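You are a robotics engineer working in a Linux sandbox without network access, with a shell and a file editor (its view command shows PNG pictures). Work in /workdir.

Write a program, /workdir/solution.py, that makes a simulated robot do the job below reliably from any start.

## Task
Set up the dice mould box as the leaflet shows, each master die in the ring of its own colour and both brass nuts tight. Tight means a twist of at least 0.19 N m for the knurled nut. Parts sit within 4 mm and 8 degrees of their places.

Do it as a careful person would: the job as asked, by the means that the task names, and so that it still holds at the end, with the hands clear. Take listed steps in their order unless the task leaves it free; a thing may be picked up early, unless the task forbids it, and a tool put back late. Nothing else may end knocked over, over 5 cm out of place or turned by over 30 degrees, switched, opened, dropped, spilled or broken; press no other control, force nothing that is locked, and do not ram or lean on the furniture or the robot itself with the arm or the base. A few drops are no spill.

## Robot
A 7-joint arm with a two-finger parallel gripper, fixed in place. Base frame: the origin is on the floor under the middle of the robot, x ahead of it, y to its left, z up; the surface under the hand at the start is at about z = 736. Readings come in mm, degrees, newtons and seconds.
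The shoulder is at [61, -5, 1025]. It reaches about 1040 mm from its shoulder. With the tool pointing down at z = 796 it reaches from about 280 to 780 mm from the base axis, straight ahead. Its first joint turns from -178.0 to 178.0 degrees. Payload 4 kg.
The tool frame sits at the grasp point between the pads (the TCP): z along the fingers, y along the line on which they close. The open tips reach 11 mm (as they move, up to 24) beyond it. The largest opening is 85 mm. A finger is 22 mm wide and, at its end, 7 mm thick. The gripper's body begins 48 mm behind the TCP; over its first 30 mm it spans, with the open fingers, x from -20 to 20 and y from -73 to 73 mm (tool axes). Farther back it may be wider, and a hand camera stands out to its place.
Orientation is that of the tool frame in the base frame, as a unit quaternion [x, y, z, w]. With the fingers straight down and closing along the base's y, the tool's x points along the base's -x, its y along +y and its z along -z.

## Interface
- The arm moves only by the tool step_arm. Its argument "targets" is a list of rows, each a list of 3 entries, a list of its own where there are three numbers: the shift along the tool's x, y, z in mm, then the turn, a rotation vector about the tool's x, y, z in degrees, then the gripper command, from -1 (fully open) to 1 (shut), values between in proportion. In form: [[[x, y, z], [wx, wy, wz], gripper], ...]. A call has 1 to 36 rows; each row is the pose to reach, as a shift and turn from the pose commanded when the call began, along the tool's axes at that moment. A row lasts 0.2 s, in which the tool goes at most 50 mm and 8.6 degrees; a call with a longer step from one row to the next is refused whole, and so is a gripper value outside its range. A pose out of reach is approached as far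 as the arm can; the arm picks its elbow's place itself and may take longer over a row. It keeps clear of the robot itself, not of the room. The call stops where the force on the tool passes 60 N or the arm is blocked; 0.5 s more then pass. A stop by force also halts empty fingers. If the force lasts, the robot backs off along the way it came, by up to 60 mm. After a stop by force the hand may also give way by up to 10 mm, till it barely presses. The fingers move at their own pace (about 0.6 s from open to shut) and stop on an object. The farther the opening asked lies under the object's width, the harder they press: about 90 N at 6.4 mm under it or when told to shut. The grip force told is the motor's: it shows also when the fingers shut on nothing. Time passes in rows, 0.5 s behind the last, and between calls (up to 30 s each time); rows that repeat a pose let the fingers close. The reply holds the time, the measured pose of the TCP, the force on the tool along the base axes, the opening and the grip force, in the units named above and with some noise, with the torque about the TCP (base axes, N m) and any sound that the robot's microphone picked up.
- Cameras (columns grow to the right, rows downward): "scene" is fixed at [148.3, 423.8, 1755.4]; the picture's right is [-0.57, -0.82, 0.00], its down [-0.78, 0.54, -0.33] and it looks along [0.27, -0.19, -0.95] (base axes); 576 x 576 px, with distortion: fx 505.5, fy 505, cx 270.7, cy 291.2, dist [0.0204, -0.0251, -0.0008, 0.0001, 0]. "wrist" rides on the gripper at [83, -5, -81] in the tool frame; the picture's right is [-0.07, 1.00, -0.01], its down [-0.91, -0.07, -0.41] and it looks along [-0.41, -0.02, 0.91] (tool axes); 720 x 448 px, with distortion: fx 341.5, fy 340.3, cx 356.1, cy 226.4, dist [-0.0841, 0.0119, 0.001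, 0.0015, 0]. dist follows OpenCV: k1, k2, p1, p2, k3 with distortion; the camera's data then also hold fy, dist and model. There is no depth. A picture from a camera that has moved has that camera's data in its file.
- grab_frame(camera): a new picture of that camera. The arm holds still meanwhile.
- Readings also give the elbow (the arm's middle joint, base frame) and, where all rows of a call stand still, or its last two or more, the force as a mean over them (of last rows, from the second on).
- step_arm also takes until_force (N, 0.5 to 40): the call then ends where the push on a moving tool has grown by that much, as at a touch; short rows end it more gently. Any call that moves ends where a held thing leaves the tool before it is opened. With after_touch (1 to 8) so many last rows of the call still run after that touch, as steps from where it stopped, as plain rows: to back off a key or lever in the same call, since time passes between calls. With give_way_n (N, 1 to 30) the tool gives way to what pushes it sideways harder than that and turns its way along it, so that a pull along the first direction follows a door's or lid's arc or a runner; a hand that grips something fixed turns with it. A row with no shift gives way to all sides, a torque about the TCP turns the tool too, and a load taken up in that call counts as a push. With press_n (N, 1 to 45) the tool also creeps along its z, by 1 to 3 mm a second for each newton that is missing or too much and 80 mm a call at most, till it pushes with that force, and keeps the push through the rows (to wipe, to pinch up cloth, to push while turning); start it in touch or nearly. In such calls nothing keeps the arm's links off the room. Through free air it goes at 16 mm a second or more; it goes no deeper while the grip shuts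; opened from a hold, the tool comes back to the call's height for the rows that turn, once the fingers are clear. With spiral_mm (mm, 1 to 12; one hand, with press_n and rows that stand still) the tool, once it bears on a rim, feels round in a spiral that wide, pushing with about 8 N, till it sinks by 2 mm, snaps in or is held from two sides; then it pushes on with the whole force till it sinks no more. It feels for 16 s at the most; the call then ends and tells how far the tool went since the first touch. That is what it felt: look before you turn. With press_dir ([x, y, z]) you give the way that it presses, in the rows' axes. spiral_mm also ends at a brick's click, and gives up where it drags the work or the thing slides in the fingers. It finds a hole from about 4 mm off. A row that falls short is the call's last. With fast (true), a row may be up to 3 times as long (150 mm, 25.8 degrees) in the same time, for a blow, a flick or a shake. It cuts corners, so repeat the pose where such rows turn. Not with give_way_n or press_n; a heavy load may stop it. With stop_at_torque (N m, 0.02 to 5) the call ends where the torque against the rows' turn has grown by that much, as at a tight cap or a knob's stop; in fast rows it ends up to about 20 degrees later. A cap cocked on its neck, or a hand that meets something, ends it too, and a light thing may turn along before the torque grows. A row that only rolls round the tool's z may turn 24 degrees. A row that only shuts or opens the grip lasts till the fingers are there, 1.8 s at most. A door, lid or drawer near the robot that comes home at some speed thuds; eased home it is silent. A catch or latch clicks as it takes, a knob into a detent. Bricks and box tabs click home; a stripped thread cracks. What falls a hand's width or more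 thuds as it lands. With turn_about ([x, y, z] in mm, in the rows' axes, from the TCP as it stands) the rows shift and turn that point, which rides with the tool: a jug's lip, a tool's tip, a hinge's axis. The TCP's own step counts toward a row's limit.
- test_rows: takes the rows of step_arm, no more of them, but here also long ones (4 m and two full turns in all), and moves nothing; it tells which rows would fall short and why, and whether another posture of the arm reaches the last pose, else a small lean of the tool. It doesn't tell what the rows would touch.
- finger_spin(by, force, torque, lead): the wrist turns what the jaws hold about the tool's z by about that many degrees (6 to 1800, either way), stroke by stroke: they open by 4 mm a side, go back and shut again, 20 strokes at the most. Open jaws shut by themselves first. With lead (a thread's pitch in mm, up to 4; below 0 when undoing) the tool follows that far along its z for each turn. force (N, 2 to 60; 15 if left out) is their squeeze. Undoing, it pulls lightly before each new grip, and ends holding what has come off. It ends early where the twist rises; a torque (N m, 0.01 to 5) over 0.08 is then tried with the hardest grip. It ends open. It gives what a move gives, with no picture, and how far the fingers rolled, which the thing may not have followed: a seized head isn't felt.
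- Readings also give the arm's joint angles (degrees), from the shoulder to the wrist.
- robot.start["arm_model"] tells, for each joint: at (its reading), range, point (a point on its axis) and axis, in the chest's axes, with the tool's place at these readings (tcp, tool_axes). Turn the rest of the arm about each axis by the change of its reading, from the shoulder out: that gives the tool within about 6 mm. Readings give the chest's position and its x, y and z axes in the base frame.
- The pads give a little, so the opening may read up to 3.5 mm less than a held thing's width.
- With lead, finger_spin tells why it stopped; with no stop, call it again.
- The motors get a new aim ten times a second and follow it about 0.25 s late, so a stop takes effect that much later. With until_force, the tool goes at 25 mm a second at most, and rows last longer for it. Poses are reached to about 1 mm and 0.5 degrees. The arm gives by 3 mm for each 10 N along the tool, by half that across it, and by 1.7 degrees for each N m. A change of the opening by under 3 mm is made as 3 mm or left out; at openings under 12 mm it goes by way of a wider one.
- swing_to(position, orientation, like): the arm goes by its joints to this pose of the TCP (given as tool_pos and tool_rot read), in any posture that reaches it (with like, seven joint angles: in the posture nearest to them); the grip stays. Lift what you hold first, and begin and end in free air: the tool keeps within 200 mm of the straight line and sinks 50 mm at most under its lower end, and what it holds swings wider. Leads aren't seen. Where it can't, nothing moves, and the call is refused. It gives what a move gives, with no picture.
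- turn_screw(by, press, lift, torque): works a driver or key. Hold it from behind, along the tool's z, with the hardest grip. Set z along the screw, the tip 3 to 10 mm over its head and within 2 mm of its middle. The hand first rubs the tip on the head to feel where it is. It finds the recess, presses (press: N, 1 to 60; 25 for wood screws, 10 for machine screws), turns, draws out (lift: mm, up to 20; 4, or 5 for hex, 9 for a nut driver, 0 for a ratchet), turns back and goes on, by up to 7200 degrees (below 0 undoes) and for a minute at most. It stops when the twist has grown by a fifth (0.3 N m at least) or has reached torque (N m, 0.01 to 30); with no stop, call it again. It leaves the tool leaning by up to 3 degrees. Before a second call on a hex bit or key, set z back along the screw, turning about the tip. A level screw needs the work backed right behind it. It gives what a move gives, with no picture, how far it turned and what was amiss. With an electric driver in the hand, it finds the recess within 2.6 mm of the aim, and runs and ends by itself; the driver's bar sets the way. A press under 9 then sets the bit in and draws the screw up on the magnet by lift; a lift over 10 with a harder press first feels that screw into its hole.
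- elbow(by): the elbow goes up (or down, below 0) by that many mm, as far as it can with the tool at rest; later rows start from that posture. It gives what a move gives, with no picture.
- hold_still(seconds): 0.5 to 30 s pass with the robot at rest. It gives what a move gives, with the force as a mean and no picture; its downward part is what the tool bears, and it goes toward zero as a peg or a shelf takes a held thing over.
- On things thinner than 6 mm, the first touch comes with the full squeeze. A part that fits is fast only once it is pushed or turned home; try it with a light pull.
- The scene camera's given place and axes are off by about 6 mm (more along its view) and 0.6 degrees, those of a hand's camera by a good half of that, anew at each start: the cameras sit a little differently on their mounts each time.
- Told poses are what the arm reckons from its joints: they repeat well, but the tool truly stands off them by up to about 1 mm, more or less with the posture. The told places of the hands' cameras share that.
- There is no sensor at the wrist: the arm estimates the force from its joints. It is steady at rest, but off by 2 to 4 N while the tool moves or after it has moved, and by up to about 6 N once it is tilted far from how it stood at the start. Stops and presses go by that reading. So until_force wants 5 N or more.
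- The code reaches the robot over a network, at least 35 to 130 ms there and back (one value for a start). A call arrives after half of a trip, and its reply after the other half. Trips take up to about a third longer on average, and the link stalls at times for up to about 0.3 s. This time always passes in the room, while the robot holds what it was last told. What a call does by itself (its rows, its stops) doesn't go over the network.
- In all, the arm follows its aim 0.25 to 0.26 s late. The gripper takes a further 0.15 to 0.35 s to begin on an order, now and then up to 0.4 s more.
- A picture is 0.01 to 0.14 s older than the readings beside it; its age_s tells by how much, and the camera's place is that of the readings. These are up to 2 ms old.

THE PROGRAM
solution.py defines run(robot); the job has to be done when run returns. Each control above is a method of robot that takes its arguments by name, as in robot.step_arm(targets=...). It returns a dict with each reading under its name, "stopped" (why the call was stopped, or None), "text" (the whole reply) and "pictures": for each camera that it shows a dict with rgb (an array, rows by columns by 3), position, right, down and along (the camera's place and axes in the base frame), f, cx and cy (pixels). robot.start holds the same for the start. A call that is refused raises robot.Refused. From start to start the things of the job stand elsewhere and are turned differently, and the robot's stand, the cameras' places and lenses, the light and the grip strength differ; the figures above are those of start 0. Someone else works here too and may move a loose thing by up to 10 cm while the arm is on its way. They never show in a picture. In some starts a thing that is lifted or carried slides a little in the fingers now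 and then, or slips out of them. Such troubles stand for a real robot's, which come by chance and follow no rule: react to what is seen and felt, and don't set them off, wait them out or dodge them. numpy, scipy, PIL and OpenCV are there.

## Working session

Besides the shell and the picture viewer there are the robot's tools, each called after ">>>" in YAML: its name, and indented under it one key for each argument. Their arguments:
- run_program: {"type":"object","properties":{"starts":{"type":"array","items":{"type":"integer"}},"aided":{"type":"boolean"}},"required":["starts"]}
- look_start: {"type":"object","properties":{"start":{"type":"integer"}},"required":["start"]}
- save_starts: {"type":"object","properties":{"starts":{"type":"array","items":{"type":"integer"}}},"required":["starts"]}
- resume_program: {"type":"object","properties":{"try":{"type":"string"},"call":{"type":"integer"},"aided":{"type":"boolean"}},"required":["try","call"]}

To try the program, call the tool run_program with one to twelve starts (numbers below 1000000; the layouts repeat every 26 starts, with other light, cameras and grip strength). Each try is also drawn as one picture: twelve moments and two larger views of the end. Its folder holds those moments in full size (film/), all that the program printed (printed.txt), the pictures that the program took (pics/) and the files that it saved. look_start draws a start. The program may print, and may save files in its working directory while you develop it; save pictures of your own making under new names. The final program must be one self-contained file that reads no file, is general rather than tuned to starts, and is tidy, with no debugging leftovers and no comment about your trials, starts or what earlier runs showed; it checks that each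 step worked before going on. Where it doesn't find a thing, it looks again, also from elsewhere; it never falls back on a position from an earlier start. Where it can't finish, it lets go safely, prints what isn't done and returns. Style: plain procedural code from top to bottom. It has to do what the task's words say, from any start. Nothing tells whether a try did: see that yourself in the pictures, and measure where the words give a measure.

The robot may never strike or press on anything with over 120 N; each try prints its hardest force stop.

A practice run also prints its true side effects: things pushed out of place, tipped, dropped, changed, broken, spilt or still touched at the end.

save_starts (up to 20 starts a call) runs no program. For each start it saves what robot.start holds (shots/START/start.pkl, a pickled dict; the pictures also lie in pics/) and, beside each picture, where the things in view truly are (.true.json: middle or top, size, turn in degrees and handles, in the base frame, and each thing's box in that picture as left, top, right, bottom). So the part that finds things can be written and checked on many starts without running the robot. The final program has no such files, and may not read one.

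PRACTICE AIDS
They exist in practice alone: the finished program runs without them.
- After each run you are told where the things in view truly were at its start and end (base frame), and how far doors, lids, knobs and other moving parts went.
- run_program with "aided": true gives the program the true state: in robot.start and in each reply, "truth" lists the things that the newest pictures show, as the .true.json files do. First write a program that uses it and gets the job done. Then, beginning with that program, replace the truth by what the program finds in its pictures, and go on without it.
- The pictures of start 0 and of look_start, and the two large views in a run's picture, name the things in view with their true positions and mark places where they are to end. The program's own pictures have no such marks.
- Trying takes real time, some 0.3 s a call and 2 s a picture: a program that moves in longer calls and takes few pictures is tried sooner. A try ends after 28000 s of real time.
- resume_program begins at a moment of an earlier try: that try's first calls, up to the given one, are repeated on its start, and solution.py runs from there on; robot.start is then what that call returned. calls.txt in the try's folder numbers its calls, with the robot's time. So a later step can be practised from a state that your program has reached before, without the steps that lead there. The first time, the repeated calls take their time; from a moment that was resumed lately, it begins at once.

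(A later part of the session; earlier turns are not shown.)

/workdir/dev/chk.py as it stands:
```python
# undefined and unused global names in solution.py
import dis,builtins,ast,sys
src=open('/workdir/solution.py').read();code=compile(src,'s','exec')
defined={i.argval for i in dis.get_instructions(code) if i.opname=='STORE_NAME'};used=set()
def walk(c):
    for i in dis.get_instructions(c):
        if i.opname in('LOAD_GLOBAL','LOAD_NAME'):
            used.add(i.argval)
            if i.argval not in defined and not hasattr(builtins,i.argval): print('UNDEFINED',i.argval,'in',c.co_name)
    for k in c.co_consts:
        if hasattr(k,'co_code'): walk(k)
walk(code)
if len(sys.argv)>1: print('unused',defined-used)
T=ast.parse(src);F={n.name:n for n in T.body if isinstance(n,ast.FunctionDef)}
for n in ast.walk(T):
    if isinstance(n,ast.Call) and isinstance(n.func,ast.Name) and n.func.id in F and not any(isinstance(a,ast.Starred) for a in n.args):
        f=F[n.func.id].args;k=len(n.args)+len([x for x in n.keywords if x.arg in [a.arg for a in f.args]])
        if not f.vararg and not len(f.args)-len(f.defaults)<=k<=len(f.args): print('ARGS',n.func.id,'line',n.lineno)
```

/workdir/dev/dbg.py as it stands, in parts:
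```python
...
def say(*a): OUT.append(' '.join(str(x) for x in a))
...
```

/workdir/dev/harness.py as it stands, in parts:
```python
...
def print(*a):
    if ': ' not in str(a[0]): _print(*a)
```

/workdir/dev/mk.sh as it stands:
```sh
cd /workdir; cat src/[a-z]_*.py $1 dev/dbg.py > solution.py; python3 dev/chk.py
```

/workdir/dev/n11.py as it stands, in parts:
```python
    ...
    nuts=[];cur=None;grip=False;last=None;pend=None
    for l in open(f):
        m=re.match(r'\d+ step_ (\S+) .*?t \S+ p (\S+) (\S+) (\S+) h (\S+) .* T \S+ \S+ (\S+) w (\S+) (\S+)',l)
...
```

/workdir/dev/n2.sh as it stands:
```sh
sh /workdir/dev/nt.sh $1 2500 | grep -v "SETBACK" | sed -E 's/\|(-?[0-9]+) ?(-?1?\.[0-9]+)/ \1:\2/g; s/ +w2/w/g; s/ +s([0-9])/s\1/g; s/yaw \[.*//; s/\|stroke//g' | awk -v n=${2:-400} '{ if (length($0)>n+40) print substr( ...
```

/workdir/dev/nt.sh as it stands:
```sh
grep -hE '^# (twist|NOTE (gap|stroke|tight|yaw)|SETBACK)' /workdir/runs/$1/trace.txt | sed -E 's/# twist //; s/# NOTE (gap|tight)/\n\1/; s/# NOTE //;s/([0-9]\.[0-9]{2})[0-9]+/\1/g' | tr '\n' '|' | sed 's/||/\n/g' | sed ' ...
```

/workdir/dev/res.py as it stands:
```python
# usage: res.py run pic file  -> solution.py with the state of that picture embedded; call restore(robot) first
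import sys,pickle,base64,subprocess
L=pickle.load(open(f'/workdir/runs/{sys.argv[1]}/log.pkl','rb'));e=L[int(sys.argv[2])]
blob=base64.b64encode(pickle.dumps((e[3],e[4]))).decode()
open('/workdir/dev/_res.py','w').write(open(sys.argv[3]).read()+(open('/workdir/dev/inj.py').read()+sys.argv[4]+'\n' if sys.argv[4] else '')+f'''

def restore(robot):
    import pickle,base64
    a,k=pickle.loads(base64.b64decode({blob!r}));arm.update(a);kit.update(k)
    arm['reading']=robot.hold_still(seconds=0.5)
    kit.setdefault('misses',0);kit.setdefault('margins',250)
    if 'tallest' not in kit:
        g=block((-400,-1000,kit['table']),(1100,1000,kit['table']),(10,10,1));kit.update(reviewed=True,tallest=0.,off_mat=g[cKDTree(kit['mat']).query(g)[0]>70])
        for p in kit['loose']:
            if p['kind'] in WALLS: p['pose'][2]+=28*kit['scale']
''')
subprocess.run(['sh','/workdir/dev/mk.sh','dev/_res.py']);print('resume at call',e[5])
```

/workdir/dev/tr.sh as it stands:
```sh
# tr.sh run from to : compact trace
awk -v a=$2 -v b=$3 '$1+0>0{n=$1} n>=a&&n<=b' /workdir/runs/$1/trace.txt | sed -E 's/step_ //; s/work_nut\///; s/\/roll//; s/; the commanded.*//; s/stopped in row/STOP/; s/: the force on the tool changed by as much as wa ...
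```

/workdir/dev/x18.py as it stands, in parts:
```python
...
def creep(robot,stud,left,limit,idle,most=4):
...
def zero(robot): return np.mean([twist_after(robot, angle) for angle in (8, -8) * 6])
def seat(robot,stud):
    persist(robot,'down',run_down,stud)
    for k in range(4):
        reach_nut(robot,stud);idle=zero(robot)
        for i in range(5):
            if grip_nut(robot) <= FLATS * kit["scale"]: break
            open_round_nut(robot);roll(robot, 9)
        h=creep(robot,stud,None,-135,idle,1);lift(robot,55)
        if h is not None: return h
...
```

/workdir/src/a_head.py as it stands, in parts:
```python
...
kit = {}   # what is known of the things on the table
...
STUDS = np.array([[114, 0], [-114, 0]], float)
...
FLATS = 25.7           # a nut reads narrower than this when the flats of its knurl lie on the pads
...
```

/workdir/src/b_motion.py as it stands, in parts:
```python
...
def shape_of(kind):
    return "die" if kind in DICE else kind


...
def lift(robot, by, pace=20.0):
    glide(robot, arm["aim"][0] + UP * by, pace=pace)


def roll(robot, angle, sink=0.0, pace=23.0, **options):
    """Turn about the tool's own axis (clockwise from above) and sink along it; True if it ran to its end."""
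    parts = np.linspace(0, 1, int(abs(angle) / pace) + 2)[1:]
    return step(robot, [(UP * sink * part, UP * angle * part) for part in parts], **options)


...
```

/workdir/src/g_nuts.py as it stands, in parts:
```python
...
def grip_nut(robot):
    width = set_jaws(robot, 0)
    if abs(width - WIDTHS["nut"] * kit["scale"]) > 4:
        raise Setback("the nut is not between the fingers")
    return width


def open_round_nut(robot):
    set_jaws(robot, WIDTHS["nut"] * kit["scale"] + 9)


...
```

>>> resume_program:
  try: "043_start401"
  call: 286
  aided: true

```text
start 401: the program ran to its end; ended at 573 s after 30 calls; force stops 0; side effects: mould nut0 was turned back after it was tightened; picture: runs/048_start401/film.png
truly, at the start (base frame, mm): mould plate middle [550.0, 77.0, 771.0], turned -77.0 degrees; four-sided master die middle [649.0, -74.0, 748.0], turned 110.0 degrees; six-sided master die middle [726.0, 261.0, 752.0], turned -12.0 degrees; eight-sided master die middle [550.0, 256.0, 751.0], turned 59.0 degrees; ten-sided master die middle [436.0, 336.0, 750.0], turned 142.0 degrees; percentile master die middle [414.0, 287.0, 750.0], turned -28.0 degrees; twelve-sided master die middle [502.0, 284.0, 751.0], turned 48.0 degrees; twenty-sided master die middle [658.0, 254.0, 751.0], turned 30.0 degrees; register cone middle [395.0, 142.0, 741.0], turned 71.0 degrees; register cone middle [823.0, 275.0, 741.0], turned -161.0 degrees; register cone middle [598.0, 284.0, 741.0], turned 43.0 degrees; register cone middle [695.0, 312.0, 741.0], turned 159.0 degrees; short mould wall middle [486.0, -196.0, 762.0], turned -95.0 degrees; short mould wall middle [526.0, -200.0, 762.0], turned -95.0 degrees; long mould wall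 middle [567.0, -204.0, 762.0], turned -95.0 degrees; long mould wall middle [607.0, -208.0, 762.0], turned -95.0 degrees
truly, at the end (base frame, mm): mould plate middle [550.0, 77.0, 771.0], turned -77.0 degrees; four-sided master die middle [649.0, -74.0, 748.0], turned 110.0 degrees; six-sided master die middle [726.0, 261.0, 752.0], turned -12.0 degrees; eight-sided master die middle [550.0, 256.0, 751.0], turned 59.0 degrees; ten-sided master die middle [436.0, 336.0, 750.0], turned 142.0 degrees; percentile master die middle [414.0, 287.0, 750.0], turned -28.0 degrees; twelve-sided master die middle [502.0, 284.0, 751.0], turned 48.0 degrees; twenty-sided master die middle [658.0, 254.0, 751.0], turned 30.0 degrees; register cone middle [395.0, 142.0, 741.0], turned 71.0 degrees; register cone middle [823.0, 275.0, 741.0], turned -161.0 degrees; register cone middle [598.0, 284.0, 741.0], turned 43.0 degrees; register cone middle [695.0, 312.0, 741.0], turned 159.0 degrees; short mould wall middle [486.0, -196.0, 762.0], turned -95.0 degrees; short mould wall middle [526.0, -200.0, 762.0], turned -95.0 degrees; long mould wall middle [567.0, -204.0, 762.0], turned -95.0 degrees; long mould wall middle [607.0, -208.0, 762.0], turned -95.0 degrees
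real 33
```

```bash
cd /workdir; sh dev/nt.sh 048_start401 2500 | sed -E 's/\|(-?[0-9]+) ?(-?1?\.[0-9]+)/ \2/g'; sed -i "s/    for l in open(f):/    for l in open(f):\n        if '##  undo' in l: break/" dev/n11.py; python3 dev/n11.py 045 040 042 039; sh dev/nt.sh 045_start104 60 | grep stroke; grep -A22 "fitting a nut" runs/045_start104/trace.txt | head -0; for r in 035_start104 045_start104; do grep -B3 -A2 "^# short" runs/$r/trace.txt | tail -13 | sed -E 's/stopped in row ([0-9]+).*/STOP\1/; s/\{.*\} //; s/ t [0-9.]+ p/ p/; s/step_ //; s/ T .* w / w /' | cut -c1-130; done
```

```text
3.01 -.02 .01 .06 .10 .12 .10 .17 .03 -.08 -.11 -.09 -.14 -.12 -.07 -.06 -.03 -.08 -.16 -.14 -.08 -.08 -.11 -.10 -.05 -.17|

039_start204 start 4.46 turns 4.85 slope -0.94 end -0.11 level -0.32 rel 0.21 maxT 0.38
039_start204 start 4.46 turns 5.36 slope -0.92 end -0.54 level -0.32 rel -0.22 maxT 0.42
040_start201 start 6.06 turns 6.58 slope -0.88 end 0.14 level 0.10 rel 0.04 maxT 0.29
040_start201 start 6.46 turns 6.44 slope -0.93 end 0.43 level 0.10 rel 0.33 maxT 0.45
040_start300 start 5.47 turns 6.13 slope -0.95 end -0.38 level -0.05 rel -0.33 maxT 0.73
040_start300 start 5.57 turns 5.94 slope -0.93 end 0.04 level -0.15 rel 0.19 maxT 0.52
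040_start302 start 5.78 turns 5.97 slope -1.02 end -0.26 level -0.18 rel -0.08 maxT 0.50
040_start302 start 5.78 turns 5.91 slope -0.96 end 0.06 level -0.28 rel 0.34 maxT 0.66
042_start201 start 5.97 turns 7.33 slope -0.87 end -0.69 level 0.10 rel -0.79 maxT 0.62
042_start201 start 6.17 turns 6.95 slope -0.93 end -0.36 level 0.00 rel -0.36 maxT 0.75
045_start104 start 5.40 turns 6.10 slope -0.96 end -0.48 level -0.38 rel -0.10 maxT 0.54
045_start104 start 5.70 turns 6.16 slope -0.95 end -0.19 level -0.18 rel -0.01 maxT 0.72
045_start204 start 4.62 turns 4.83 slope -0.98 end -0.13 level -0.05 rel -0.08 maxT 0.32
045_start204 start 4.62 turns 5.28 slope -0.93 end -0.36 level -0.15 rel -0.21 maxT 0.47
045_start400 start 5.04 turns 5.09 slope -0.94 end 0.17 level 0.18 rel -0.01 maxT 0.52
045_start400 start 5.24 turns 5.58 slope -0.96 end -0.13 level 0.08 rel -0.21 maxT 0.39
045_start404 start 4.98 turns 5.91 slope -0.94 end -0.64 level -0.46 rel -0.18 maxT 0.54
045_start404 start 5.58 turns 5.98 slope -1.02 end -0.51 level -0.46 rel -0.05 maxT 0.65
045_start405 start 5.14 turns 5.23 slope -0.95 end 0.14 level 0.08 rel 0.06 maxT 0.36
045_start405 start 5.34 turns 5.30 slope -0.96 end 0.24 level 0.28 rel -0.04 maxT 0.98
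gap 5.78 frame-.38|stroke 268|stroke 268|stroke 268|stroke 2
gap 1.38 frame-.38|stroke 262 
gap 6.18 frame-.48|stroke 247|stroke 247|stroke 247|stroke 2
gap 1.28 frame-.18|stroke 231 
202 line_up  p 594.5 149.3 864.1 h 8.4 0.0 -0.1 F 0.4 0.5 0.2 w 23.7 45.1
203 lead_in/lower p 594.7 149.8 850.9 h 8.4 0.0 -0.1 F 0.8 -0.1 -0.3 w 23.7 45.3
204 lead_in/lower p 594.5 149.9 841.9 h 8.4 0.0 -0.1 F -1.4 -0.1 4.9 w 23.7 45.0
# short -0.8 1 [ 0.12 -0.03  0.8 ]
205 release/set_jaws/roll  p 594.5 149.9 841.9 h 8.4 0.0 -0.1 F 0.3 0.3 -0.5 w 31.5 0.0
206 release  p 594.2 149.5 894.2 h 8.4 0.1 -0.1 F 1.3 -0.1 -0.1 w 31.5 0.1
--
231 line_up  p 382.9 119.6 863.4 h 143.2 -0.1 0.0 F 0.5 1.0 -0.2 w 25.2 59.8
232 lead_in/lower p 382.9 119.4 850.3 h 143.2 -0.1 0.0 F 1.3 1.9 0.9 w 25.2 60.0
233 lead_in/lower p 382.8 119.3 841.8 h 143.2 -0.1 0.0 F 0.2 -0.1 0.6 w 25.2 59.8 STOP11
# short -0.0 1 [-0.02  0.02  0.01]
234 release/set_jaws/roll  p 382.8 119.3 841.8 h 143.2 -0.1 0.0 F 0.1 -0.2 0.5 w 33.3 0.1
235 release  p 382.5 119.3 896.8 h 143.2 -0.1 0.0 F 0.4 0.1 -0.5 w 33.3 0.0
197 line_up  p 594.6 149.1 862.9 h 8.4 -0.3 -0.0 F 0.0 1.4 -0.3 w 23.7 43.5
198 lead_in/lower p 594.1 149.3 850.1 h 8.4 -0.5 -0.0 F 1.3 -0.2 -0.2 w 23.7 43.2
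199 lead_in/lower p 594.8 149.5 840.7 h 8.4 -0.3 -0.1 F -1.0 0.0 5.2 w 23.7 43.4
# short -0.8 1 [0.3  0.05 0.78]
200 release/set_jaws/roll  p 594.8 149.5 840.6 h 8.4 -0.3 -0.1 F 0.8 0.5 0.0 w 31.5 0.1
201 release  p 594.8 149.5 892.5 h 8.4 -0.1 -0.1 F -0.1 1.4 0.1 w 31.5 0.0
--
333 line_up  p 383.2 119.6 863.9 h 143.2 0.0 0.0 F 0.1 0.3 -0.6 w 24.0 44.5
334 lead_in/lower p 383.3 119.4 850.5 h 143.2 -0.0 -0.1 F -0.2 0.1 -0.6 w 24.0 44.3
335 lead_in/lower p 383.1 119.2 841.4 h 143.2 -0.0 -0.1 F 0.1 0.4 -1.0 w 24.0 43.7 STOP9
# short -0.6 1 [-0.24 -0.36  0.57]
336 release/set_jaws/roll  p 383.1 119.2 841.4 h 143.2 -0.0 -0.1 F 0.1 0.7 -0.2 w 32.1 0.1
337 release  p 382.7 119.5 897.1 h 143.2 -0.1 -0.1 F -0.2 -0.1 -0.6 w 32.1 0.0
```

```bash
cd /workdir; python3 - <<'E'
s=open('dev/x18.py').read();t=s[:s.index('def seat')]
open('dev/x21.py','w').write(t+'''
_steps=steps;_reach=reach_nut;LEV={};_feel=feel;FE=[]
def feel(*a): FE.append(_feel(*a));return FE[-1]
def reach_nut(robot,stud):
    g=_reach(robot,stud);LEV.setdefault(stud[0],FE[-2]);g+=FE[-2]-LEV[stud[0]];say('# NOTE stroke rel %.2f'%g);return g
def flats(robot):
    for i in range(5):
        if grip_nut(robot) <= FLATS * kit["scale"]: break
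        open_round_nut(robot);roll(robot, 9)
    grip_nut(robot)
def engage(robot,stud):
    reach_nut(robot,stud);flats(robot);roll(robot,225,.6);open_round_nut(robot);lift(robot,55)
def seat(robot,stud):
    for k in range(4):
        reach_nut(robot,stud);idle=zero(robot);flats(robot)
        h=creep(robot,stud,None,-135,idle,3);lift(robot,55)
        if h is not None: return True
def last(robot,stud): reach_nut(robot,stud);lift(robot,55)
def steps():
    A,B=STUDS[::1 if int(kit['plate'][0])%3 else -1];say('# NOTE gap first',A)
    return [s for s in _steps() if s[1] is fit_part and shape_of(s[2]) not in('die','cone')]+[('e',engage,B),('r',run_down,A),('s',seat,A),('r',run_down,B),('s',seat,B),('l',last,A),('l',last,B)]
ATTEMPTS=8
''')
E
sh dev/mk.sh dev/x21.py
```

```text
(no output)
```

>>> run_program:
  starts: [104,400,401,405,406,409]
  aided: true

```text
start 104: the program ran to its end; ended at 1238 s after 697 calls; force stops 0; side effects: none; picture: runs/049_start104/film.png
truly, at the start (base frame, mm): mould plate middle [489.0, 135.0, 776.0], turned 8.0 degrees; four-sided master die middle [554.0, 571.0, 753.0], turned -100.0 degrees; six-sided master die middle [359.0, 445.0, 757.0], turned 152.0 degrees; eight-sided master die middle [537.0, 638.0, 756.0], turned -30.0 degrees; ten-sided master die middle [340.0, 527.0, 756.0], turned -93.0 degrees; percentile master die middle [663.0, 478.0, 756.0], turned -70.0 degrees; twelve-sided master die middle [316.0, 360.0, 756.0], turned 20.0 degrees; twenty-sided master die middle [620.0, 536.0, 757.0], turned -162.0 degrees; register cone middle [299.0, 445.0, 747.0], turned -60.0 degrees; register cone middle [487.0, 388.0, 747.0], turned 69.0 degrees; register cone middle [489.0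, 499.0, 747.0], turned 55.0 degrees; register cone middle [689.0, 445.0, 747.0], turned -21.0 degrees; short mould wall middle [539.0, -76.0, 766.0], turned -83.0 degrees; short mould wall middle [578.0, -72.0, 766.0], turned -83.0 degrees; long mould wall middle [617.0, -67.0, 766.0], turned -83.0 degrees; long mould wall middle [656.0, -63.0, 766.0], turned -83.0 degrees
truly, at the end (base frame, mm): mould plate middle [487.0, 113.0, 776.0], turned -8.0 degrees; four-sided master die middle [554.0, 571.0, 753.0], turned -100.0 degrees; six-sided master die middle [359.0, 445.0, 757.0], turned 152.0 degrees; eight-sided master die middle [537.0, 638.0, 756.0], turned -30.0 degrees; ten-sided master die middle [340.0, 527.0, 756.0], turned -93.0 degrees; percentile master die middle [663.0, 478.0, 756.0], turned -70.0 degrees; twelve-sided master die middle [316.0, 360.0, 756.0], turned 20.0 degrees; twenty-sided master die middle [620.0, 536.0, 757.0], turned -162.0 degrees; register cone middle [299.0, 445.0, 747.0], turned -60.0 degrees; register cone middle [487.0, 388.0, 747.0], turned 69.0 degrees; register cone middle [489.0, 499.0, 747.0], turned 55.0 degrees; register cone middle [689.0, 445.0, 747.0], turned -21.0 degrees; short mould wall middle [403.0, 125.0, 770.0], turned 82.0 degrees; short mould wall middle [571.0, 102.0, 770.0], turned 82.0 degrees; long mould wall middle [480.0, 64.0, 770.0], turned -7.0 degrees; long mould wall middle [493.0, 162.0, 770.0], turned -8.0 degrees
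Not done: r, s, l
real 1072

start 400: the program ran to its end; ended at 1286 s after 689 calls; force stops 0; side effects: none; picture: runs/049_start400/film.png
truly, at the start (base frame, mm): mould plate middle [509.0, 181.0, 788.0], turned 15.0 degrees; four-sided master die middle [614.0, 313.0, 765.0], turned 177.0 degrees; six-sided master die middle [851.0, 481.0, 769.0], turned -145.0 degrees; eight-sided master die middle [590.0, 357.0, 769.0], turned 34.0 degrees; ten-sided master die middle [496.0, 328.0, 768.0], turned -22.0 degrees; percentile master die middle [539.0, 411.0, 768.0], turned -105.0 degrees; twelve-sided master die middle [609.0, 464.0, 768.0], turned 61.0 degrees; twenty-sided master die middle [707.0, 437.0, 769.0], turned 20.0 degrees; register cone middle [424.0, 412.0, 759.0], turned 177.0 degrees; register cone middle [689.0, 376.0, 759.0], turned 11.0 degrees; register cone middle [460.0, 333.0, 759.0], turned 137.0 degrees; register cone middle [539.0, 568.0, 759.0], turned 15.0 degrees; short mould wall middle [518.0, -154.0, 779.0], turned -95.0 degrees; short mould wall middle [558.0, -157.0, 779.0], turned -95.0 degrees; long mould wall middle [598.0, -161.0, 779.0], turned -95.0 degrees; long mould wall middle [638.0, -165.0, 779.0], turned -95.0 degrees
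truly, at the end (base frame, mm): mould plate middle [516.0, 184.0, 788.0], turned 11.0 degrees; four-sided master die middle [614.0, 313.0, 765.0], turned 177.0 degrees; six-sided master die middle [851.0, 481.0, 769.0], turned -145.0 degrees; eight-sided master die middle [590.0, 357.0, 769.0], turned 34.0 degrees; ten-sided master die middle [496.0, 328.0, 768.0], turned -22.0 degrees; percentile master die middle [539.0, 411.0, 768.0], turned -105.0 degrees; twelve-sided master die middle [609.0, 464.0, 768.0], turned 61.0 degrees; twenty-sided master die middle [707.0, 437.0, 769.0], turned 20.0 degrees; register cone middle [424.0, 412.0, 759.0], turned 177.0 degrees; register cone middle [689.0, 376.0, 759.0], turned 11.0 degrees; register cone middle [460.0, 333.0, 759.0], turned 137.0 degrees; register cone middle [539.0, 568.0, 759.0], turned 15.0 degrees; short mould wall middle [431.0, 167.0, 783.0], turned 101.0 degrees; short mould wall middle [601.0, 201.0, 783.0], turned 101.0 degrees; long mould wall middle [526.0, 134.0, 783.0], turned 11.0 degrees; clamp frame middle [517.0, 183.0, 820.0], turned -169.0 degrees
Not done: r, s, l
real 1119

start 401: the program ran to its end; ended at 1268 s after 681 calls; force stops 0; side effects: none; picture: runs/049_start401/film.png
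truly, at the start (base frame, mm): mould plate middle [550.0, 77.0, 771.0], turned -77.0 degrees; four-sided master die middle [649.0, -74.0, 748.0], turned 110.0 degrees; six-sided master die middle [726.0, 261.0, 752.0], turned -12.0 degrees; eight-sided master die middle [550.0, 256.0, 751.0], turned 59.0 degrees; ten-sided master die middle [436.0, 336.0, 750.0], turned 142.0 degrees; percentile master die middle [414.0, 287.0, 750.0], turned -28.0 degrees; twelve-sided master die middle [502.0, 284.0, 751.0], turned 48.0 degrees; twenty-sided master die middle [658.0, 254.0, 751.0], turned 30.0 degrees; register cone middle [395.0, 142.0, 741.0], turned 71.0 degrees; register cone middle [823.0, 275.0, 741.0], turned -161.0 degrees; register cone middle [598.0, 284.0, 741.0], turned 43.0 degrees; register cone middle [695.0, 312.0, 741.0], turned 159.0 degrees; short mould wall middle [486.0, -196.0, 762.0], turned -95.0 degrees; short mould wall middle [526.0, -200.0, 762.0], turned -95.0 degrees; long mould wall middle [567.0, -204.0, 762.0], turned -95.0 degrees; long mould wall middle [607.0, -208.0, 762.0], turned -95.0 degrees
truly, at the end (base frame, mm): mould plate middle [550.0, 78.0, 771.0], turned -77.0 degrees; four-sided master die middle [649.0, -74.0, 748.0], turned 110.0 degrees; six-sided master die middle [726.0, 261.0, 752.0], turned -12.0 degrees; eight-sided master die middle [550.0, 256.0, 751.0], turned 59.0 degrees; ten-sided master die middle [436.0, 336.0, 750.0], turned 142.0 degrees; percentile master die middle [414.0, 287.0, 750.0], turned -28.0 degrees; twelve-sided master die middle [502.0, 284.0, 751.0], turned 48.0 degrees; twenty-sided master die middle [658.0, 254.0, 751.0], turned 30.0 degrees; register cone middle [395.0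, 142.0, 741.0], turned 71.0 degrees; register cone middle [823.0, 275.0, 741.0], turned -161.0 degrees; register cone middle [598.0, 284.0, 741.0], turned 43.0 degrees; register cone middle [695.0, 312.0, 741.0], turned 159.0 degrees; short mould wall middle [530.0, 163.0, 765.0], turned 13.0 degrees; short mould wall middle [569.0, -7.0, 765.0], turned 13.0 degrees; long mould wall middle [500.0, 67.0, 765.0], turned -77.0 degrees; long mould wall middle [599.0, 89.0, 765.0], turned -77.0 degrees
Not done: r, s, l
real 1033

start 405: the program ran to its end; ended at 1283 s after 669 calls; force stops 0; side effects: none; picture: runs/049_start405/film.png
truly, at the start (base frame, mm): mould plate middle [542.0, 97.0, 786.0], turned -94.0 degrees; four-sided master die middle [338.0, 495.0, 763.0], turned 59.0 degrees; six-sided master die middle [539.0, 399.0, 767.0], turned 23.0 degrees; eight-sided master die middle [523.0, 274.0, 767.0], turned 55.0 degrees; ten-sided master die middle [377.0, 430.0, 766.0], turned 22.0 degrees; percentile master die middle [739.0, 329.0, 766.0], turned 4.0 degrees; twelve-sided master die middle [600.0, 400.0, 766.0], turned -84.0 degrees; twenty-sided master die middle [680.0, 373.0, 767.0], turned 179.0 degrees; register cone middle [807.0, 252.0, 757.0], turned 77.0 degrees; register cone middle [633.0, 438.0, 757.0], turned 104.0 degrees; register cone middle [433.0, 178.0, 757.0], turned 139.0 degrees; register cone middle [687.0, 257.0, 757.0], turned 142.0 degrees; short mould wall middle [529.0, -181.0, 777.0], turned -86.0 degrees; short mould wall middle [569.0, -178.0, 777.0], turned -86.0 degrees; long mould wall middle [609.0, -175.0, 777.0], turned -86.0 degrees; long mould wall middle [649.0, -173.0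, 777.0], turned -86.0 degrees
truly, at the end (base frame, mm): mould plate middle [541.0, 96.0, 786.0], turned -94.0 degrees; four-sided master die middle [338.0, 495.0, 763.0], turned 59.0 degrees; six-sided master die middle [539.0, 399.0, 767.0], turned 23.0 degrees; eight-sided master die middle [523.0, 274.0, 767.0], turned 55.0 degrees; ten-sided master die middle [377.0, 430.0, 766.0], turned 22.0 degrees; percentile master die middle [739.0, 329.0, 766.0], turned 4.0 degrees; twelve-sided master die middle [600.0, 400.0, 766.0], turned -84.0 degrees; twenty-sided master die middle [680.0, 373.0, 767.0], turned 179.0 degrees; register cone middle [807.0, 252.0, 757.0], turned 77.0 degrees; register cone middle [633.0, 438.0, 757.0], turned 104.0 degrees; register cone middle [433.0, 178.0, 757.0], turned 139.0 degrees; register cone middle [687.0, 257.0, 757.0], turned 142.0 degrees; short mould wall middle [548.0, 183.0, 781.0], turned -4.0 degrees; short mould wall middle [535.0, 10.0, 781.0], turned -5.0 degrees; long mould wall middle [491.0, 101.0, 781.0], turned 86.0 degrees; long mould wall middle [592.0, 93.0, 781.0], turned 86.0 degrees
Not done: r, s, l
real 1095

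start 406: the program ran to its end; ended at 1438 s after 796 calls; force stops 0; side effects: none; picture: runs/049_start406/film.png
truly, at the start (base frame, mm): mould plate middle [404.0, 100.0, 773.0], turned 116.0 degrees; four-sided master die middle [650.0, 176.0, 749.0], turned -9.0 degrees; six-sided master die middle [801.0, 433.0, 754.0], turned 121.0 degrees; eight-sided master die middle [529.0, 269.0, 753.0], turned 72.0 degrees; ten-sided master die middle [800.0, 146.0, 752.0], turned 36.0 degrees; percentile master die middle [449.0, 338.0, 752.0], turned -103.0 degrees; twelve-sided master die middle [627.0, 378.0, 752.0], turned -36.0 degrees; twenty-sided master die middle [518.0, 373.0, 753.0], turned 155.0 degrees; register cone middle [416.0, 297.0, 743.0], turned 164.0 degrees; register cone middle [623.0, 482.0, 743.0], turned 151.0 degrees; register cone middle [689.0, 238.0, 743.0], turned -117.0 degrees; register cone middle [729.0, 375.0, 743.0], turned 64.0 degrees; short mould wall middle [497.0, -233.0, 763.0], turned -93.0 degrees; short mould wall middle [538.0, -235.0, 763.0], turned -93.0 degrees; long mould wall middle [578.0, -237.0, 763.0], turned -93.0 degrees; long mould wall middle [619.0, -240.0, 763.0], turned -93.0 degrees
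truly, at the end (base frame, mm): mould plate middle [405.0, 101.0, 773.0], turned 115.0 degrees; four-sided master die middle [650.0, 176.0, 749.0], turned -9.0 degrees; six-sided master die middle [801.0, 433.0, 754.0], turned 121.0 degrees; eight-sided master die middle [529.0, 269.0, 753.0], turned 72.0 degrees; ten-sided master die middle [800.0, 146.0, 752.0], turned 36.0 degrees; percentile master die middle [449.0, 338.0, 752.0], turned -103.0 degrees; twelve-sided master die middle [627.0, 378.0, 752.0], turned -36.0 degrees; twenty-sided master die middle [518.0, 373.0, 753.0], turned 155.0 degrees; register cone middle [416.0, 297.0, 743.0], turned 164.0 degrees; register cone middle [623.0, 482.0, 743.0], turned 151.0 degrees; register cone middle [689.0, 238.0, 743.0], turned -117.0 degrees; register cone middle [729.0, 375.0, 743.0], turned 64.0 degrees; short mould wall middle [442.0, 21.0, 767.0], turned -155.0 degrees; short mould wall middle [367.0, 180.0, 767.0], turned 26.0 degrees; long mould wall middle [451.0, 122.0, 767.0], turned -65.0 degrees; long mould wall middle [359.0, 79.0, 767.0], turned -65.0 degrees
fitting a short wall: it slipped out of the fingers
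Not done: r, s, l
real 1215

start 409: the program ran to its end; ended at 1423 s after 730 calls; force stops 0; side effects: none; picture: runs/049_start409/film.png
truly, at the start (base frame, mm): mould plate middle [547.0, 211.0, 773.0], turned -77.0 degrees; four-sided master die middle [483.0, 510.0, 751.0], turned 76.0 degrees; six-sided master die middle [465.0, 397.0, 755.0], turned -52.0 degrees; eight-sided master die middle [606.0, 473.0, 754.0], turned 10.0 degrees; ten-sided master die middle [419.0, 445.0, 754.0], turned -140.0 degrees; percentile master die middle [749.0, 503.0, 754.0], turned -52.0 degrees; twelve-sided master die middle [413.0, 189.0, 754.0], turned 152.0 degrees; twenty-sided master die middle [385.0, 102.0, 754.0], turned -155.0 degrees; register cone middle [624.0, 542.0, 745.0], turned -158.0 degrees; register cone middle [790.0, 228.0, 745.0], turned 38.0 degrees; register cone middle [590.0, 431.0, 745.0], turned -152.0 degrees; register cone middle [543.0, 443.0, 745.0], turned -95.0 degrees; short mould wall middle [535.0, -76.0, 764.0], turned -85.0 degrees; short mould wall middle [574.0, -72.0, 764.0], turned -85.0 degrees; long mould wall middle [613.0, -69.0, 764.0], turned -85.0 degrees; long mould wall middle [652.0, -65.0, 764.0], turned -85.0 degrees
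truly, at the end (base frame, mm): mould plate middle [580.0, 424.0, 773.0], turned 69.0 degrees; six-sided master die middle [700.0, 495.0, 755.0], turned 26.0 degrees; eight-sided master die middle [681.0, 457.0, 754.0], turned 61.0 degrees; ten-sided master die middle [550.0, 570.0, 754.0], turned -57.0 degrees; percentile master die middle [749.0, 503.0, 754.0], turned -52.0 degrees; twelve-sided master die middle [296.0, 325.0, 754.0], turned -24.0 degrees; twenty-sided master die middle [385.0, 102.0, 754.0], turned -155.0 degrees; register cone middle [790.0, 228.0, 745.0], turned 38.0 degrees; register cone middle [654.0, 411.0, 745.0], turned 38.0 degrees; register cone middle [663.0, 430.0, 745.0], turned -108.0 degrees; short mould wall middle [549.0, 345.0, 768.0], turned 159.0 degrees; short mould wall middle [610.0, 502.0, 768.0], turned 159.0 degrees; long mould wall middle [625.0, 406.0, 768.0], turned -111.0 degrees; long mould wall middle [534.0, 441.0, 768.0], turned -111.0 degrees; clamp frame middle [579.0, 425.0, 805.0], turned 69.0 degrees; knurled nut middle [618.0, 522.0, 810.0], turned -96.0 degrees
r: the plate was not found again
r: the plate was not found again
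r: the plate was not found again
Not done: r, s, l
real 1237
```

```bash
cd /workdir; for s in 104 400 401 405 406 409; do echo == $s; sh dev/n2.sh 049_start$s 150 | sed -E 's/  / /g' | head -13; done
```

```text
== 104
|gap first [114. .]
gap 5.71 frame-.47 rel 5.71
gap 6.11 frame-.77 rel 6.11 285 285 285 285 285 285 
gap 1.21 frame-.47 rel 1.51 150 150 
gap.31 frame-.47 rel.61
gap.31 frame-.57 rel.5 ... -.03 -24:.09 -32:.03 -40:-.04 -48:.02 -56:.04 -64:.01 -72:.00 -80:-.10 -88:-.04 -96:.06 -104:.04 -112:-.01 -120:-.05 -128:.12 -136:.07 
gap-.39 frame-.57 rel- ... 29 84:.42 81:.51 78:.35 75:.42 72:.46 69:.48 66:.49 63:.42 60:.50 57:.57 54:.51 51:.58 48:.64 45:.55 42:.62s1 39:.46s2 36:.57s2 33:.67s3
gap 1.31 frame 3.63 rel 5.41 249 STOP
gap.81 frame 4.03 rel 5.31 244 STOP
gap 1.11 frame 3.53 rel 5.11 280 STOP
gap.91 frame 3.53 rel 4.91 268 STOP
gap.91 frame 3.33 rel 4.71 256 STOP
gap 1.61 frame 3.03 rel 5.11 280 280 STOP
== 400
|gap first [-114.  .]
gap 4.99 frame.01 rel 4.99
gap 5.39 frame-.19 rel 5.39 248 248 248 248 248 248 
gap.99 frame.01 rel 1.19 204 
gap.69 frame.01 rel.89 112 
gap.49 frame-.09 rel.59
gap.69 frame-.19 rel.6 ... 8 -91:.01 -98:.32 -102:.22 -105:.20 -108:.16 -111:.37 -113:.31 -116:.19 -119:.20 -122:.20 -125:.34 -128:.40 -131:.36 -134:.29 -137:.38 
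gap-.01 frame-.09 rel.09 128:.48 125:.45 122:.39w4.4 119:.56w4.4 116:.61w4.4|yaw share.35 113:.54w4.4|yaw share.34 110:.48w4.4|yaw share.33 107:.65w4.4|yaw share.33 104:.86w4.4 
gap.59 frame 3.71 rel 4.29 230 230 STOP
gap.89 frame 2.91 rel 3.79 250 STOP
gap.79 frame 2.41 rel 3.19 272 STOP
gap.29 frame 2.71 rel 2.99 251 STOP
gap.59 frame 2.41 rel 2.99 251 STOP
== 401
|gap first [-114.  .]
gap 6.39 frame-.60 rel 6.39
gap 6.69 frame-.70 rel 6.69 269 269 269 269 269 269 269 
gap 1.39 frame-.50 rel 1.59 163 163 
gap.49 frame-.50 rel.69
gap.19 frame-.20 rel.6 ... 3:-.09 -41:-.00 -49:.04 -57:.11 -65:.19 -73:.15 -76:.12 -84:.07 -92:.04 -100:.08 -108:.06 -116:.14 -123:.21 -127:.16 -130:.14 -137:.21 
gap-.51 frame-.30 rel-.11 119:.23 111:.31 108:.28 105:.27 102:.23 99:.28 96:.28 93:.37 90:.39 87:.29 84:.57 81:.52 78:.50 75:.71 72:.71 69:.59 66:.67 
gap 1.49 frame 3.70 rel 5.79 268 STOP
gap 2.19 frame 3.20 rel 5.99 279 STOP
gap 1.49 frame 3.50 rel 5.59 258 STOP
gap 1.89 frame 3.30 rel 5.79 268 STOP
gap 1.09 frame 3.80 rel 5.49 253 STOP
gap 1.29 frame 3.70 rel 5.59 258 STOP
== 405
|gap first [114. .]
gap 5.15 frame.28 rel 5.15
gap 5.05 frame.18 rel 5.05 276 276 276 276 276 
gap 1.05 frame.38 rel 1.25 219 
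gap.95 frame.38 rel 1.15 189 
gap.05 frame.38 rel.25
gap.25 frame.38 rel.45 ... .31w4.4 -107:.30w4.4 -110:.42w4.4 -113:.40w4.4 -116:.34w4.4 -119:.39w4.4 -122:.53w4.4 -125:.38w4.4 -128:.49w4.4 -131:.43w4.4 -134:.45w4.4 -137:.49w4.4 
gap-.45 frame.38 rel-.25 128:.61w4.9 125:.68w4.9 122:.61w4.9 
gap 1.35 frame 3.68 rel 4.75 258 258 STOP
gap 1.05 frame 3.38 rel 4.15 277 STOP
gap.75 frame 3.58 rel 4.05 269 STOP
gap.65 frame 3.58 rel 3.95 261 STOP
gap.55 frame 3.38 rel 3.65 238 STOP
== 406
gap 5.92 frame-.41 rel 5.92
gap 5.92 frame-.41 rel 5.92 275 275 275 275 275 275 
gap 1.32 frame-.41 rel 1.32 243 
gap.52 frame-.31 rel.62
gap.62 frame-.31 rel.7 ... -23:.08 -31:.10 -39:.11 -47:.12 -55:.12 -63:.03 -71:.08 -79:-.09 -87:.10 -95:.06 -103:.09 -111:.15 -119:.01 -127:.10 -135:.19 -143:.14 
gap.02 frame-.41 rel.0 ... 4:.39 -27:.21 -30:.39 -33:.46 -36:.50 -39:.48 -42:.47 -45:.53 -48:.51 -51:.48 -54:.50 -57:.66 -60:.68 -63:.55w4.8 -65:.52w4.8 -68:.81w4.8 
gap.92 frame 4.19 rel 5.52 255 255 STOP
gap.92 frame 3.29 rel 4.62 251 STOP
gap.72 frame 3.19 rel 4.32 232 STOP
gap.72 frame 2.99 rel 4.12 275 STOP
gap.82 frame 2.89 rel 4.12 275 STOP
gap.72 frame 3.19 rel 4.32 232 STOP
gap.92 frame 2.89 rel 4.22 283 STOP
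== 409
|gap first [114. .]
gap 6.18 frame.23 rel 6.18
gap 5.88 frame.23 rel 5.88 273 273 273 273 273 273 
gap 1.78 frame.23 rel 1.78 191 191 
gap.78 frame.13 rel.68
gap 1.08 frame.03 rel. ... 4 -25:-.09 -33:-.01 -41:.02 -49:.05 -57:.07 -65:-.13 -73:.03 -81:-.06 -89:-.11 -97:-.05 -105:-.08 -113:.03 -121:-.01 -129:.11 -137:.01 
gap.28 frame.13 rel.18 ... :.33w3.6s2 -74:.16w3.6s2 -77:.17w3.6s2 -80:.25w3.6s2 -83:.09w3.6s2 -87:.31w3.6s2 -89:.37w3.6s3 -92:.35w3.6s3 -95:.37w3.6s4 -98:.35w3.6s4 -101:.40w3.6s4
gap 1.28 frame 4.53 rel 5.58 258 STOP
gap 1.28 frame 4.53 rel 5.58 258 258 258 STOP
gap.78 frame 3.43 rel 3.98 264 STOP
gap.68 frame 3.53 rel 3.98 264 STOP
```

```bash
cd /workdir; cat > dev/n12.py <<'E'
import sys,re,glob,numpy as np
for f in sys.argv[1:]:
    Z=[];out={}
    for l in open(f'/workdir/runs/{f}/trace.txt'):
        m=re.match(r"\d+ step_ \S*feel/lower \{'until_force': 12\} t \S+ p (\S+) (\S+) (\S+) .* F \S+ \S+ (\S+) T",l)
        if m: Z.append([float(x) for x in m.groups()])
        if l.startswith('# NOTE gap') and 'first' not in l:
            k=next((k for k in out if np.hypot(k[0]-Z[-1][0],k[1]-Z[-1][1])<80),(int(Z[-1][0]),int(Z[-1][1])))
            out.setdefault(k,[]).append('%.1f'%Z[-1][2]+('/%.1f'%Z[-2][2] if 'frame' in l else 's' if 'stud' in l else ''))
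    for k,v in out.items(): print(f,k,*v[:9])
E
python3 dev/n12.py 041_start401 043_start401 049_start401 041_start407 043_start407 044_start104 045_start104 049_start104; grep -A1 "run_down/roll {'stop" runs/049_start401/trace.txt | grep -v "^--" | tail -16 | sed -E 's/step_ .* p / /; s/stopped in row ([0-9]+).*/STOP\1/' | cut -c1-120
```

```text
041_start401 (576, -30) 848.9/824.6 844.2/824.5 843.4/824.5 843.6/824.6 842.9/824.5
041_start401 (525, 184) 849.0/824.6 844.4/824.6 843.6/824.7 843.6/824.7
043_start401 (574, -31) 836.0s 848.8 844.2 843.6 842.8
043_start401 (526, 184) 824.5s 849.2 844.7 843.8 843.2
049_start401 (574, -30) 849.0/824.4 848.4/828.7 848.6/828.2 848.2/828.5 848.4/828.3 848.1/828.8 848.2/828.7 848.3/828.8 848.0/828.8
049_start401 (525, 184) 849.2/824.3 844.1/824.5 843.2/824.5 843.2/824.8 842.4/824.7
041_start407 (554, -87) 853.1/830.7 849.6/830.9 849.1/830.8 848.9/830.8 848.8/831.0 848.2/830.7
041_start407 (588, 122) 853.3/830.7 849.8/830.9 849.0/831.1 849.2/831.4
043_start407 (555, -87) 841.8s 853.0 850.0 849.3 848.8
043_start407 (588, 122) 842.1s 841.9
044_start104 (382, 119) 851.1/827.7 847.0/827.6 846.0/827.7 846.0/827.4 845.2/827.4 844.6/828.5 844.3/828.4
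044_start104 (597, 136) 844.4/827.6 839.3/827.8
045_start104 (595, 149) 851.0/827.6 846.6/827.6 846.2/827.9 846.1/827.7 845.2/827.6 845.5/827.6
045_start104 (382, 119) 851.3/827.5 846.7/827.8 846.1/827.8 846.2/827.7 845.5/827.6
049_start104 (383, 119) 851.1/827.8 850.8/831.9 850.7/832.3 850.5/831.8 850.3/831.8 850.1/831.6 850.5/831.3 849.7/831.2 849.6/831.3
049_start104 (594, 149) 851.2/827.5 846.6/827.8 845.7/827.8 845.6/827.7 844.9/827.7
529  574.2 -30.6 837.9 h 115.5 -0.1 0.2 F -0.2 -1.7 1.6 T -0.05 -0.31 -0.11 w 26.0 79.6 STOP2
530  574.2 -30.6 837.9 h 115.6 -0.1 0.2 F -0.7 -1.6 1.7 T 0.09 -0.26 -0.04 w 34.7 0.1
550  573.9 -30.5 837.7 h 71.6 0.0 0.2 F -0.3 -2.5 1.0 T 0.2 -0.07 -0.27 w 25.5 79.9 STOP4
551  573.9 -30.5 837.8 h 72.0 0.1 0.1 F 0.3 -1.9 0.5 T 0.07 -0.11 -0.02 w 34.5 0.0
571  574.5 -30.7 838.3 h 137.5 -0.3 -0.0 F 0.4 -0.9 0.5 T 0.28 -0.15 -0.23 w 25.5 79.6 STOP1
572  574.5 -30.7 838.3 h 138.1 -0.3 -0.0 F -0.1 -0.4 -0.1 T 0.04 -0.2 0.07 w 34.5 0.1
592  574.4 -30.5 837.6 h 101.8 -0.5 0.1 F 0.6 -2.1 -0.4 T 0.21 -0.07 -0.18 w 25.3 79.3 STOP3
593  574.4 -30.5 837.7 h 102.3 -0.5 0.1 F 0.7 -0.9 -0.3 T -0.04 -0.08 0.0 w 34.7 0.1
613  574.2 -30.2 837.4 h 137.5 -0.1 0.0 F -0.1 0.0 0.1 T 0.25 -0.19 -0.41 w 26.0 79.3 STOP1
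614  574.2 -30.2 837.5 h 138.3 -0.1 0.0 F -0.7 -0.3 -0.4 T 0.03 -0.22 -0.06 w 34.5 0.0
634  574.3 -30.2 837.7 h 136.9 -0.3 -0.0 F 0.1 1.0 -0.5 T -0.44 -0.25 -0.3 w 25.5 80.0 STOP2
635  574.3 -30.2 837.7 h 137.3 -0.3 -0.0 F -0.2 0.6 0.1 T -0.21 -0.19 -0.15 w 35.2 0.0
655  574.3 -30.4 837.7 h 136.5 0.0 0.1 F -0.1 -0.8 -0.4 T 0.1 -0.05 -0.38 w 25.3 79.7 STOP2
656  574.3 -30.5 837.7 h 137.1 0.0 0.1 F -0.4 -1.0 -0.6 T -0.03 -0.14 -0.15 w 34.7 0.0
676  573.9 -30.1 837.4 h 99.9 -0.3 -0.0 F -0.7 0.9 1.1 T -0.32 -0.4 -0.19 w 24.4 79.9 STOP3
677  573.9 -30.1 837.5 h 100.6 -0.3 -0.0 F 0.2 -0.6 -0.6 T 0.0 -0.3 -0.08 w 35.2 0.0
```

```bash
cd /workdir; python3 dev/res.py 043_start401 33 dev/x20.py ""; for s in 104 400 404 405; do awk '/PIC/{p=$3;c=$1} /##  undo/{print FILENAME,"pic",p,"call",n;exit} $1+0>0{n=$1}' runs/045_start$s/trace.txt; done; grep -A400 "##  undo" runs/045_start404/trace.txt | grep "twist_after" | sed -E 's/.* h (\S+) .* w (\S+) .*/\1:\2/' | tr '\n' ' '
```

```text
resume at call 227
runs/045_start104/trace.txt pic 148 call 818
runs/045_start400/trace.txt pic 120 call 640
runs/045_start404/trace.txt pic 134 call 735
runs/045_start405/trace.txt pic 114 call 613
-134.3:24.5 -131.7:24.8 -128.9:24.8 -125.7:25.2 -122.6:25.5 -119.5:25.5 -116.6:26.0 -113.7:26.0 -105.3:26.5 -97.0:26.0 -88.9:24.8 -81.8:24.8 -73.5:25.5 -65.3:26.0 -57.2:26.0 -49.2:25.5 -40.7:24.8 -33.8:24.8 -25.4:25.5 -17.1:26.0 -9.2:26.0 -1.1:26.0 6.8:26.0 14.7:26.0 23.1:26.0 31.0:26.0 -94.1:24.5 -90.8:24.5 -88.2:24.5 -85.1:24.5 -82.1:24.5 -79.0:24.5 -76.1:24.5 -73.0:24.5 -64.8:24.5 -57.1:24.5 -49.0:24.5 -41.0:24.5 -33.0:24.5 -24.8:24.5 -16.9:24.5 -9.1:24.5 -1.3:24.5 7.2:24.5 14.9:24.5 23.1:24.5 30.9:24.5 39.0:24.5 47.2:24.5 55.0:24.5 62.8:24.5 71.2:24.5 
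```

>>> resume_program:
  try: "043_start401"
  call: 272
  aided: true

```text
start 401: the program ran to its end; ended at 557 s after 30 calls; force stops 0; side effects: mould nut0 was turned back after it was tightened; picture: runs/050_start401/film.png
truly, at the start (base frame, mm): mould plate middle [550.0, 77.0, 771.0], turned -77.0 degrees; four-sided master die middle [649.0, -74.0, 748.0], turned 110.0 degrees; six-sided master die middle [726.0, 261.0, 752.0], turned -12.0 degrees; eight-sided master die middle [550.0, 256.0, 751.0], turned 59.0 degrees; ten-sided master die middle [436.0, 336.0, 750.0], turned 142.0 degrees; percentile master die middle [414.0, 287.0, 750.0], turned -28.0 degrees; twelve-sided master die middle [502.0, 284.0, 751.0], turned 48.0 degrees; twenty-sided master die middle [658.0, 254.0, 751.0], turned 30.0 degrees; register cone middle [395.0, 142.0, 741.0], turned 71.0 degrees; register cone middle [823.0, 275.0, 741.0], turned -161.0 degrees; register cone middle [598.0, 284.0, 741.0], turned 43.0 degrees; register cone middle [695.0, 312.0, 741.0], turned 159.0 degrees; short mould wall middle [486.0, -196.0, 762.0], turned -95.0 degrees; short mould wall middle [526.0, -200.0, 762.0], turned -95.0 degrees; long mould wall middle [567.0, -204.0, 762.0], turned -95.0 degrees; long mould wall middle [607.0, -208.0, 762.0], turned -95.0 degrees
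truly, at the end (base frame, mm): mould plate middle [550.0, 77.0, 771.0], turned -77.0 degrees; four-sided master die middle [649.0, -74.0, 748.0], turned 110.0 degrees; six-sided master die middle [726.0, 261.0, 752.0], turned -12.0 degrees; eight-sided master die middle [550.0, 256.0, 751.0], turned 59.0 degrees; ten-sided master die middle [436.0, 336.0, 750.0], turned 142.0 degrees; percentile master die middle [414.0, 287.0, 750.0], turned -28.0 degrees; twelve-sided master die middle [502.0, 284.0, 751.0], turned 48.0 degrees; twenty-sided master die middle [658.0, 254.0, 751.0], turned 30.0 degrees; register cone middle [395.0, 142.0, 741.0], turned 71.0 degrees; register cone middle [823.0, 275.0, 741.0], turned -161.0 degrees; register cone middle [598.0, 284.0, 741.0], turned 43.0 degrees; register cone middle [695.0, 312.0, 741.0], turned 159.0 degrees; short mould wall middle [486.0, -196.0, 762.0], turned -95.0 degrees; short mould wall middle [526.0, -200.0, 762.0], turned -95.0 degrees; long mould wall middle [567.0, -204.0, 762.0], turned -95.0 degrees; long mould wall middle [607.0, -208.0, 762.0], turned -95.0 degrees
real 45
```

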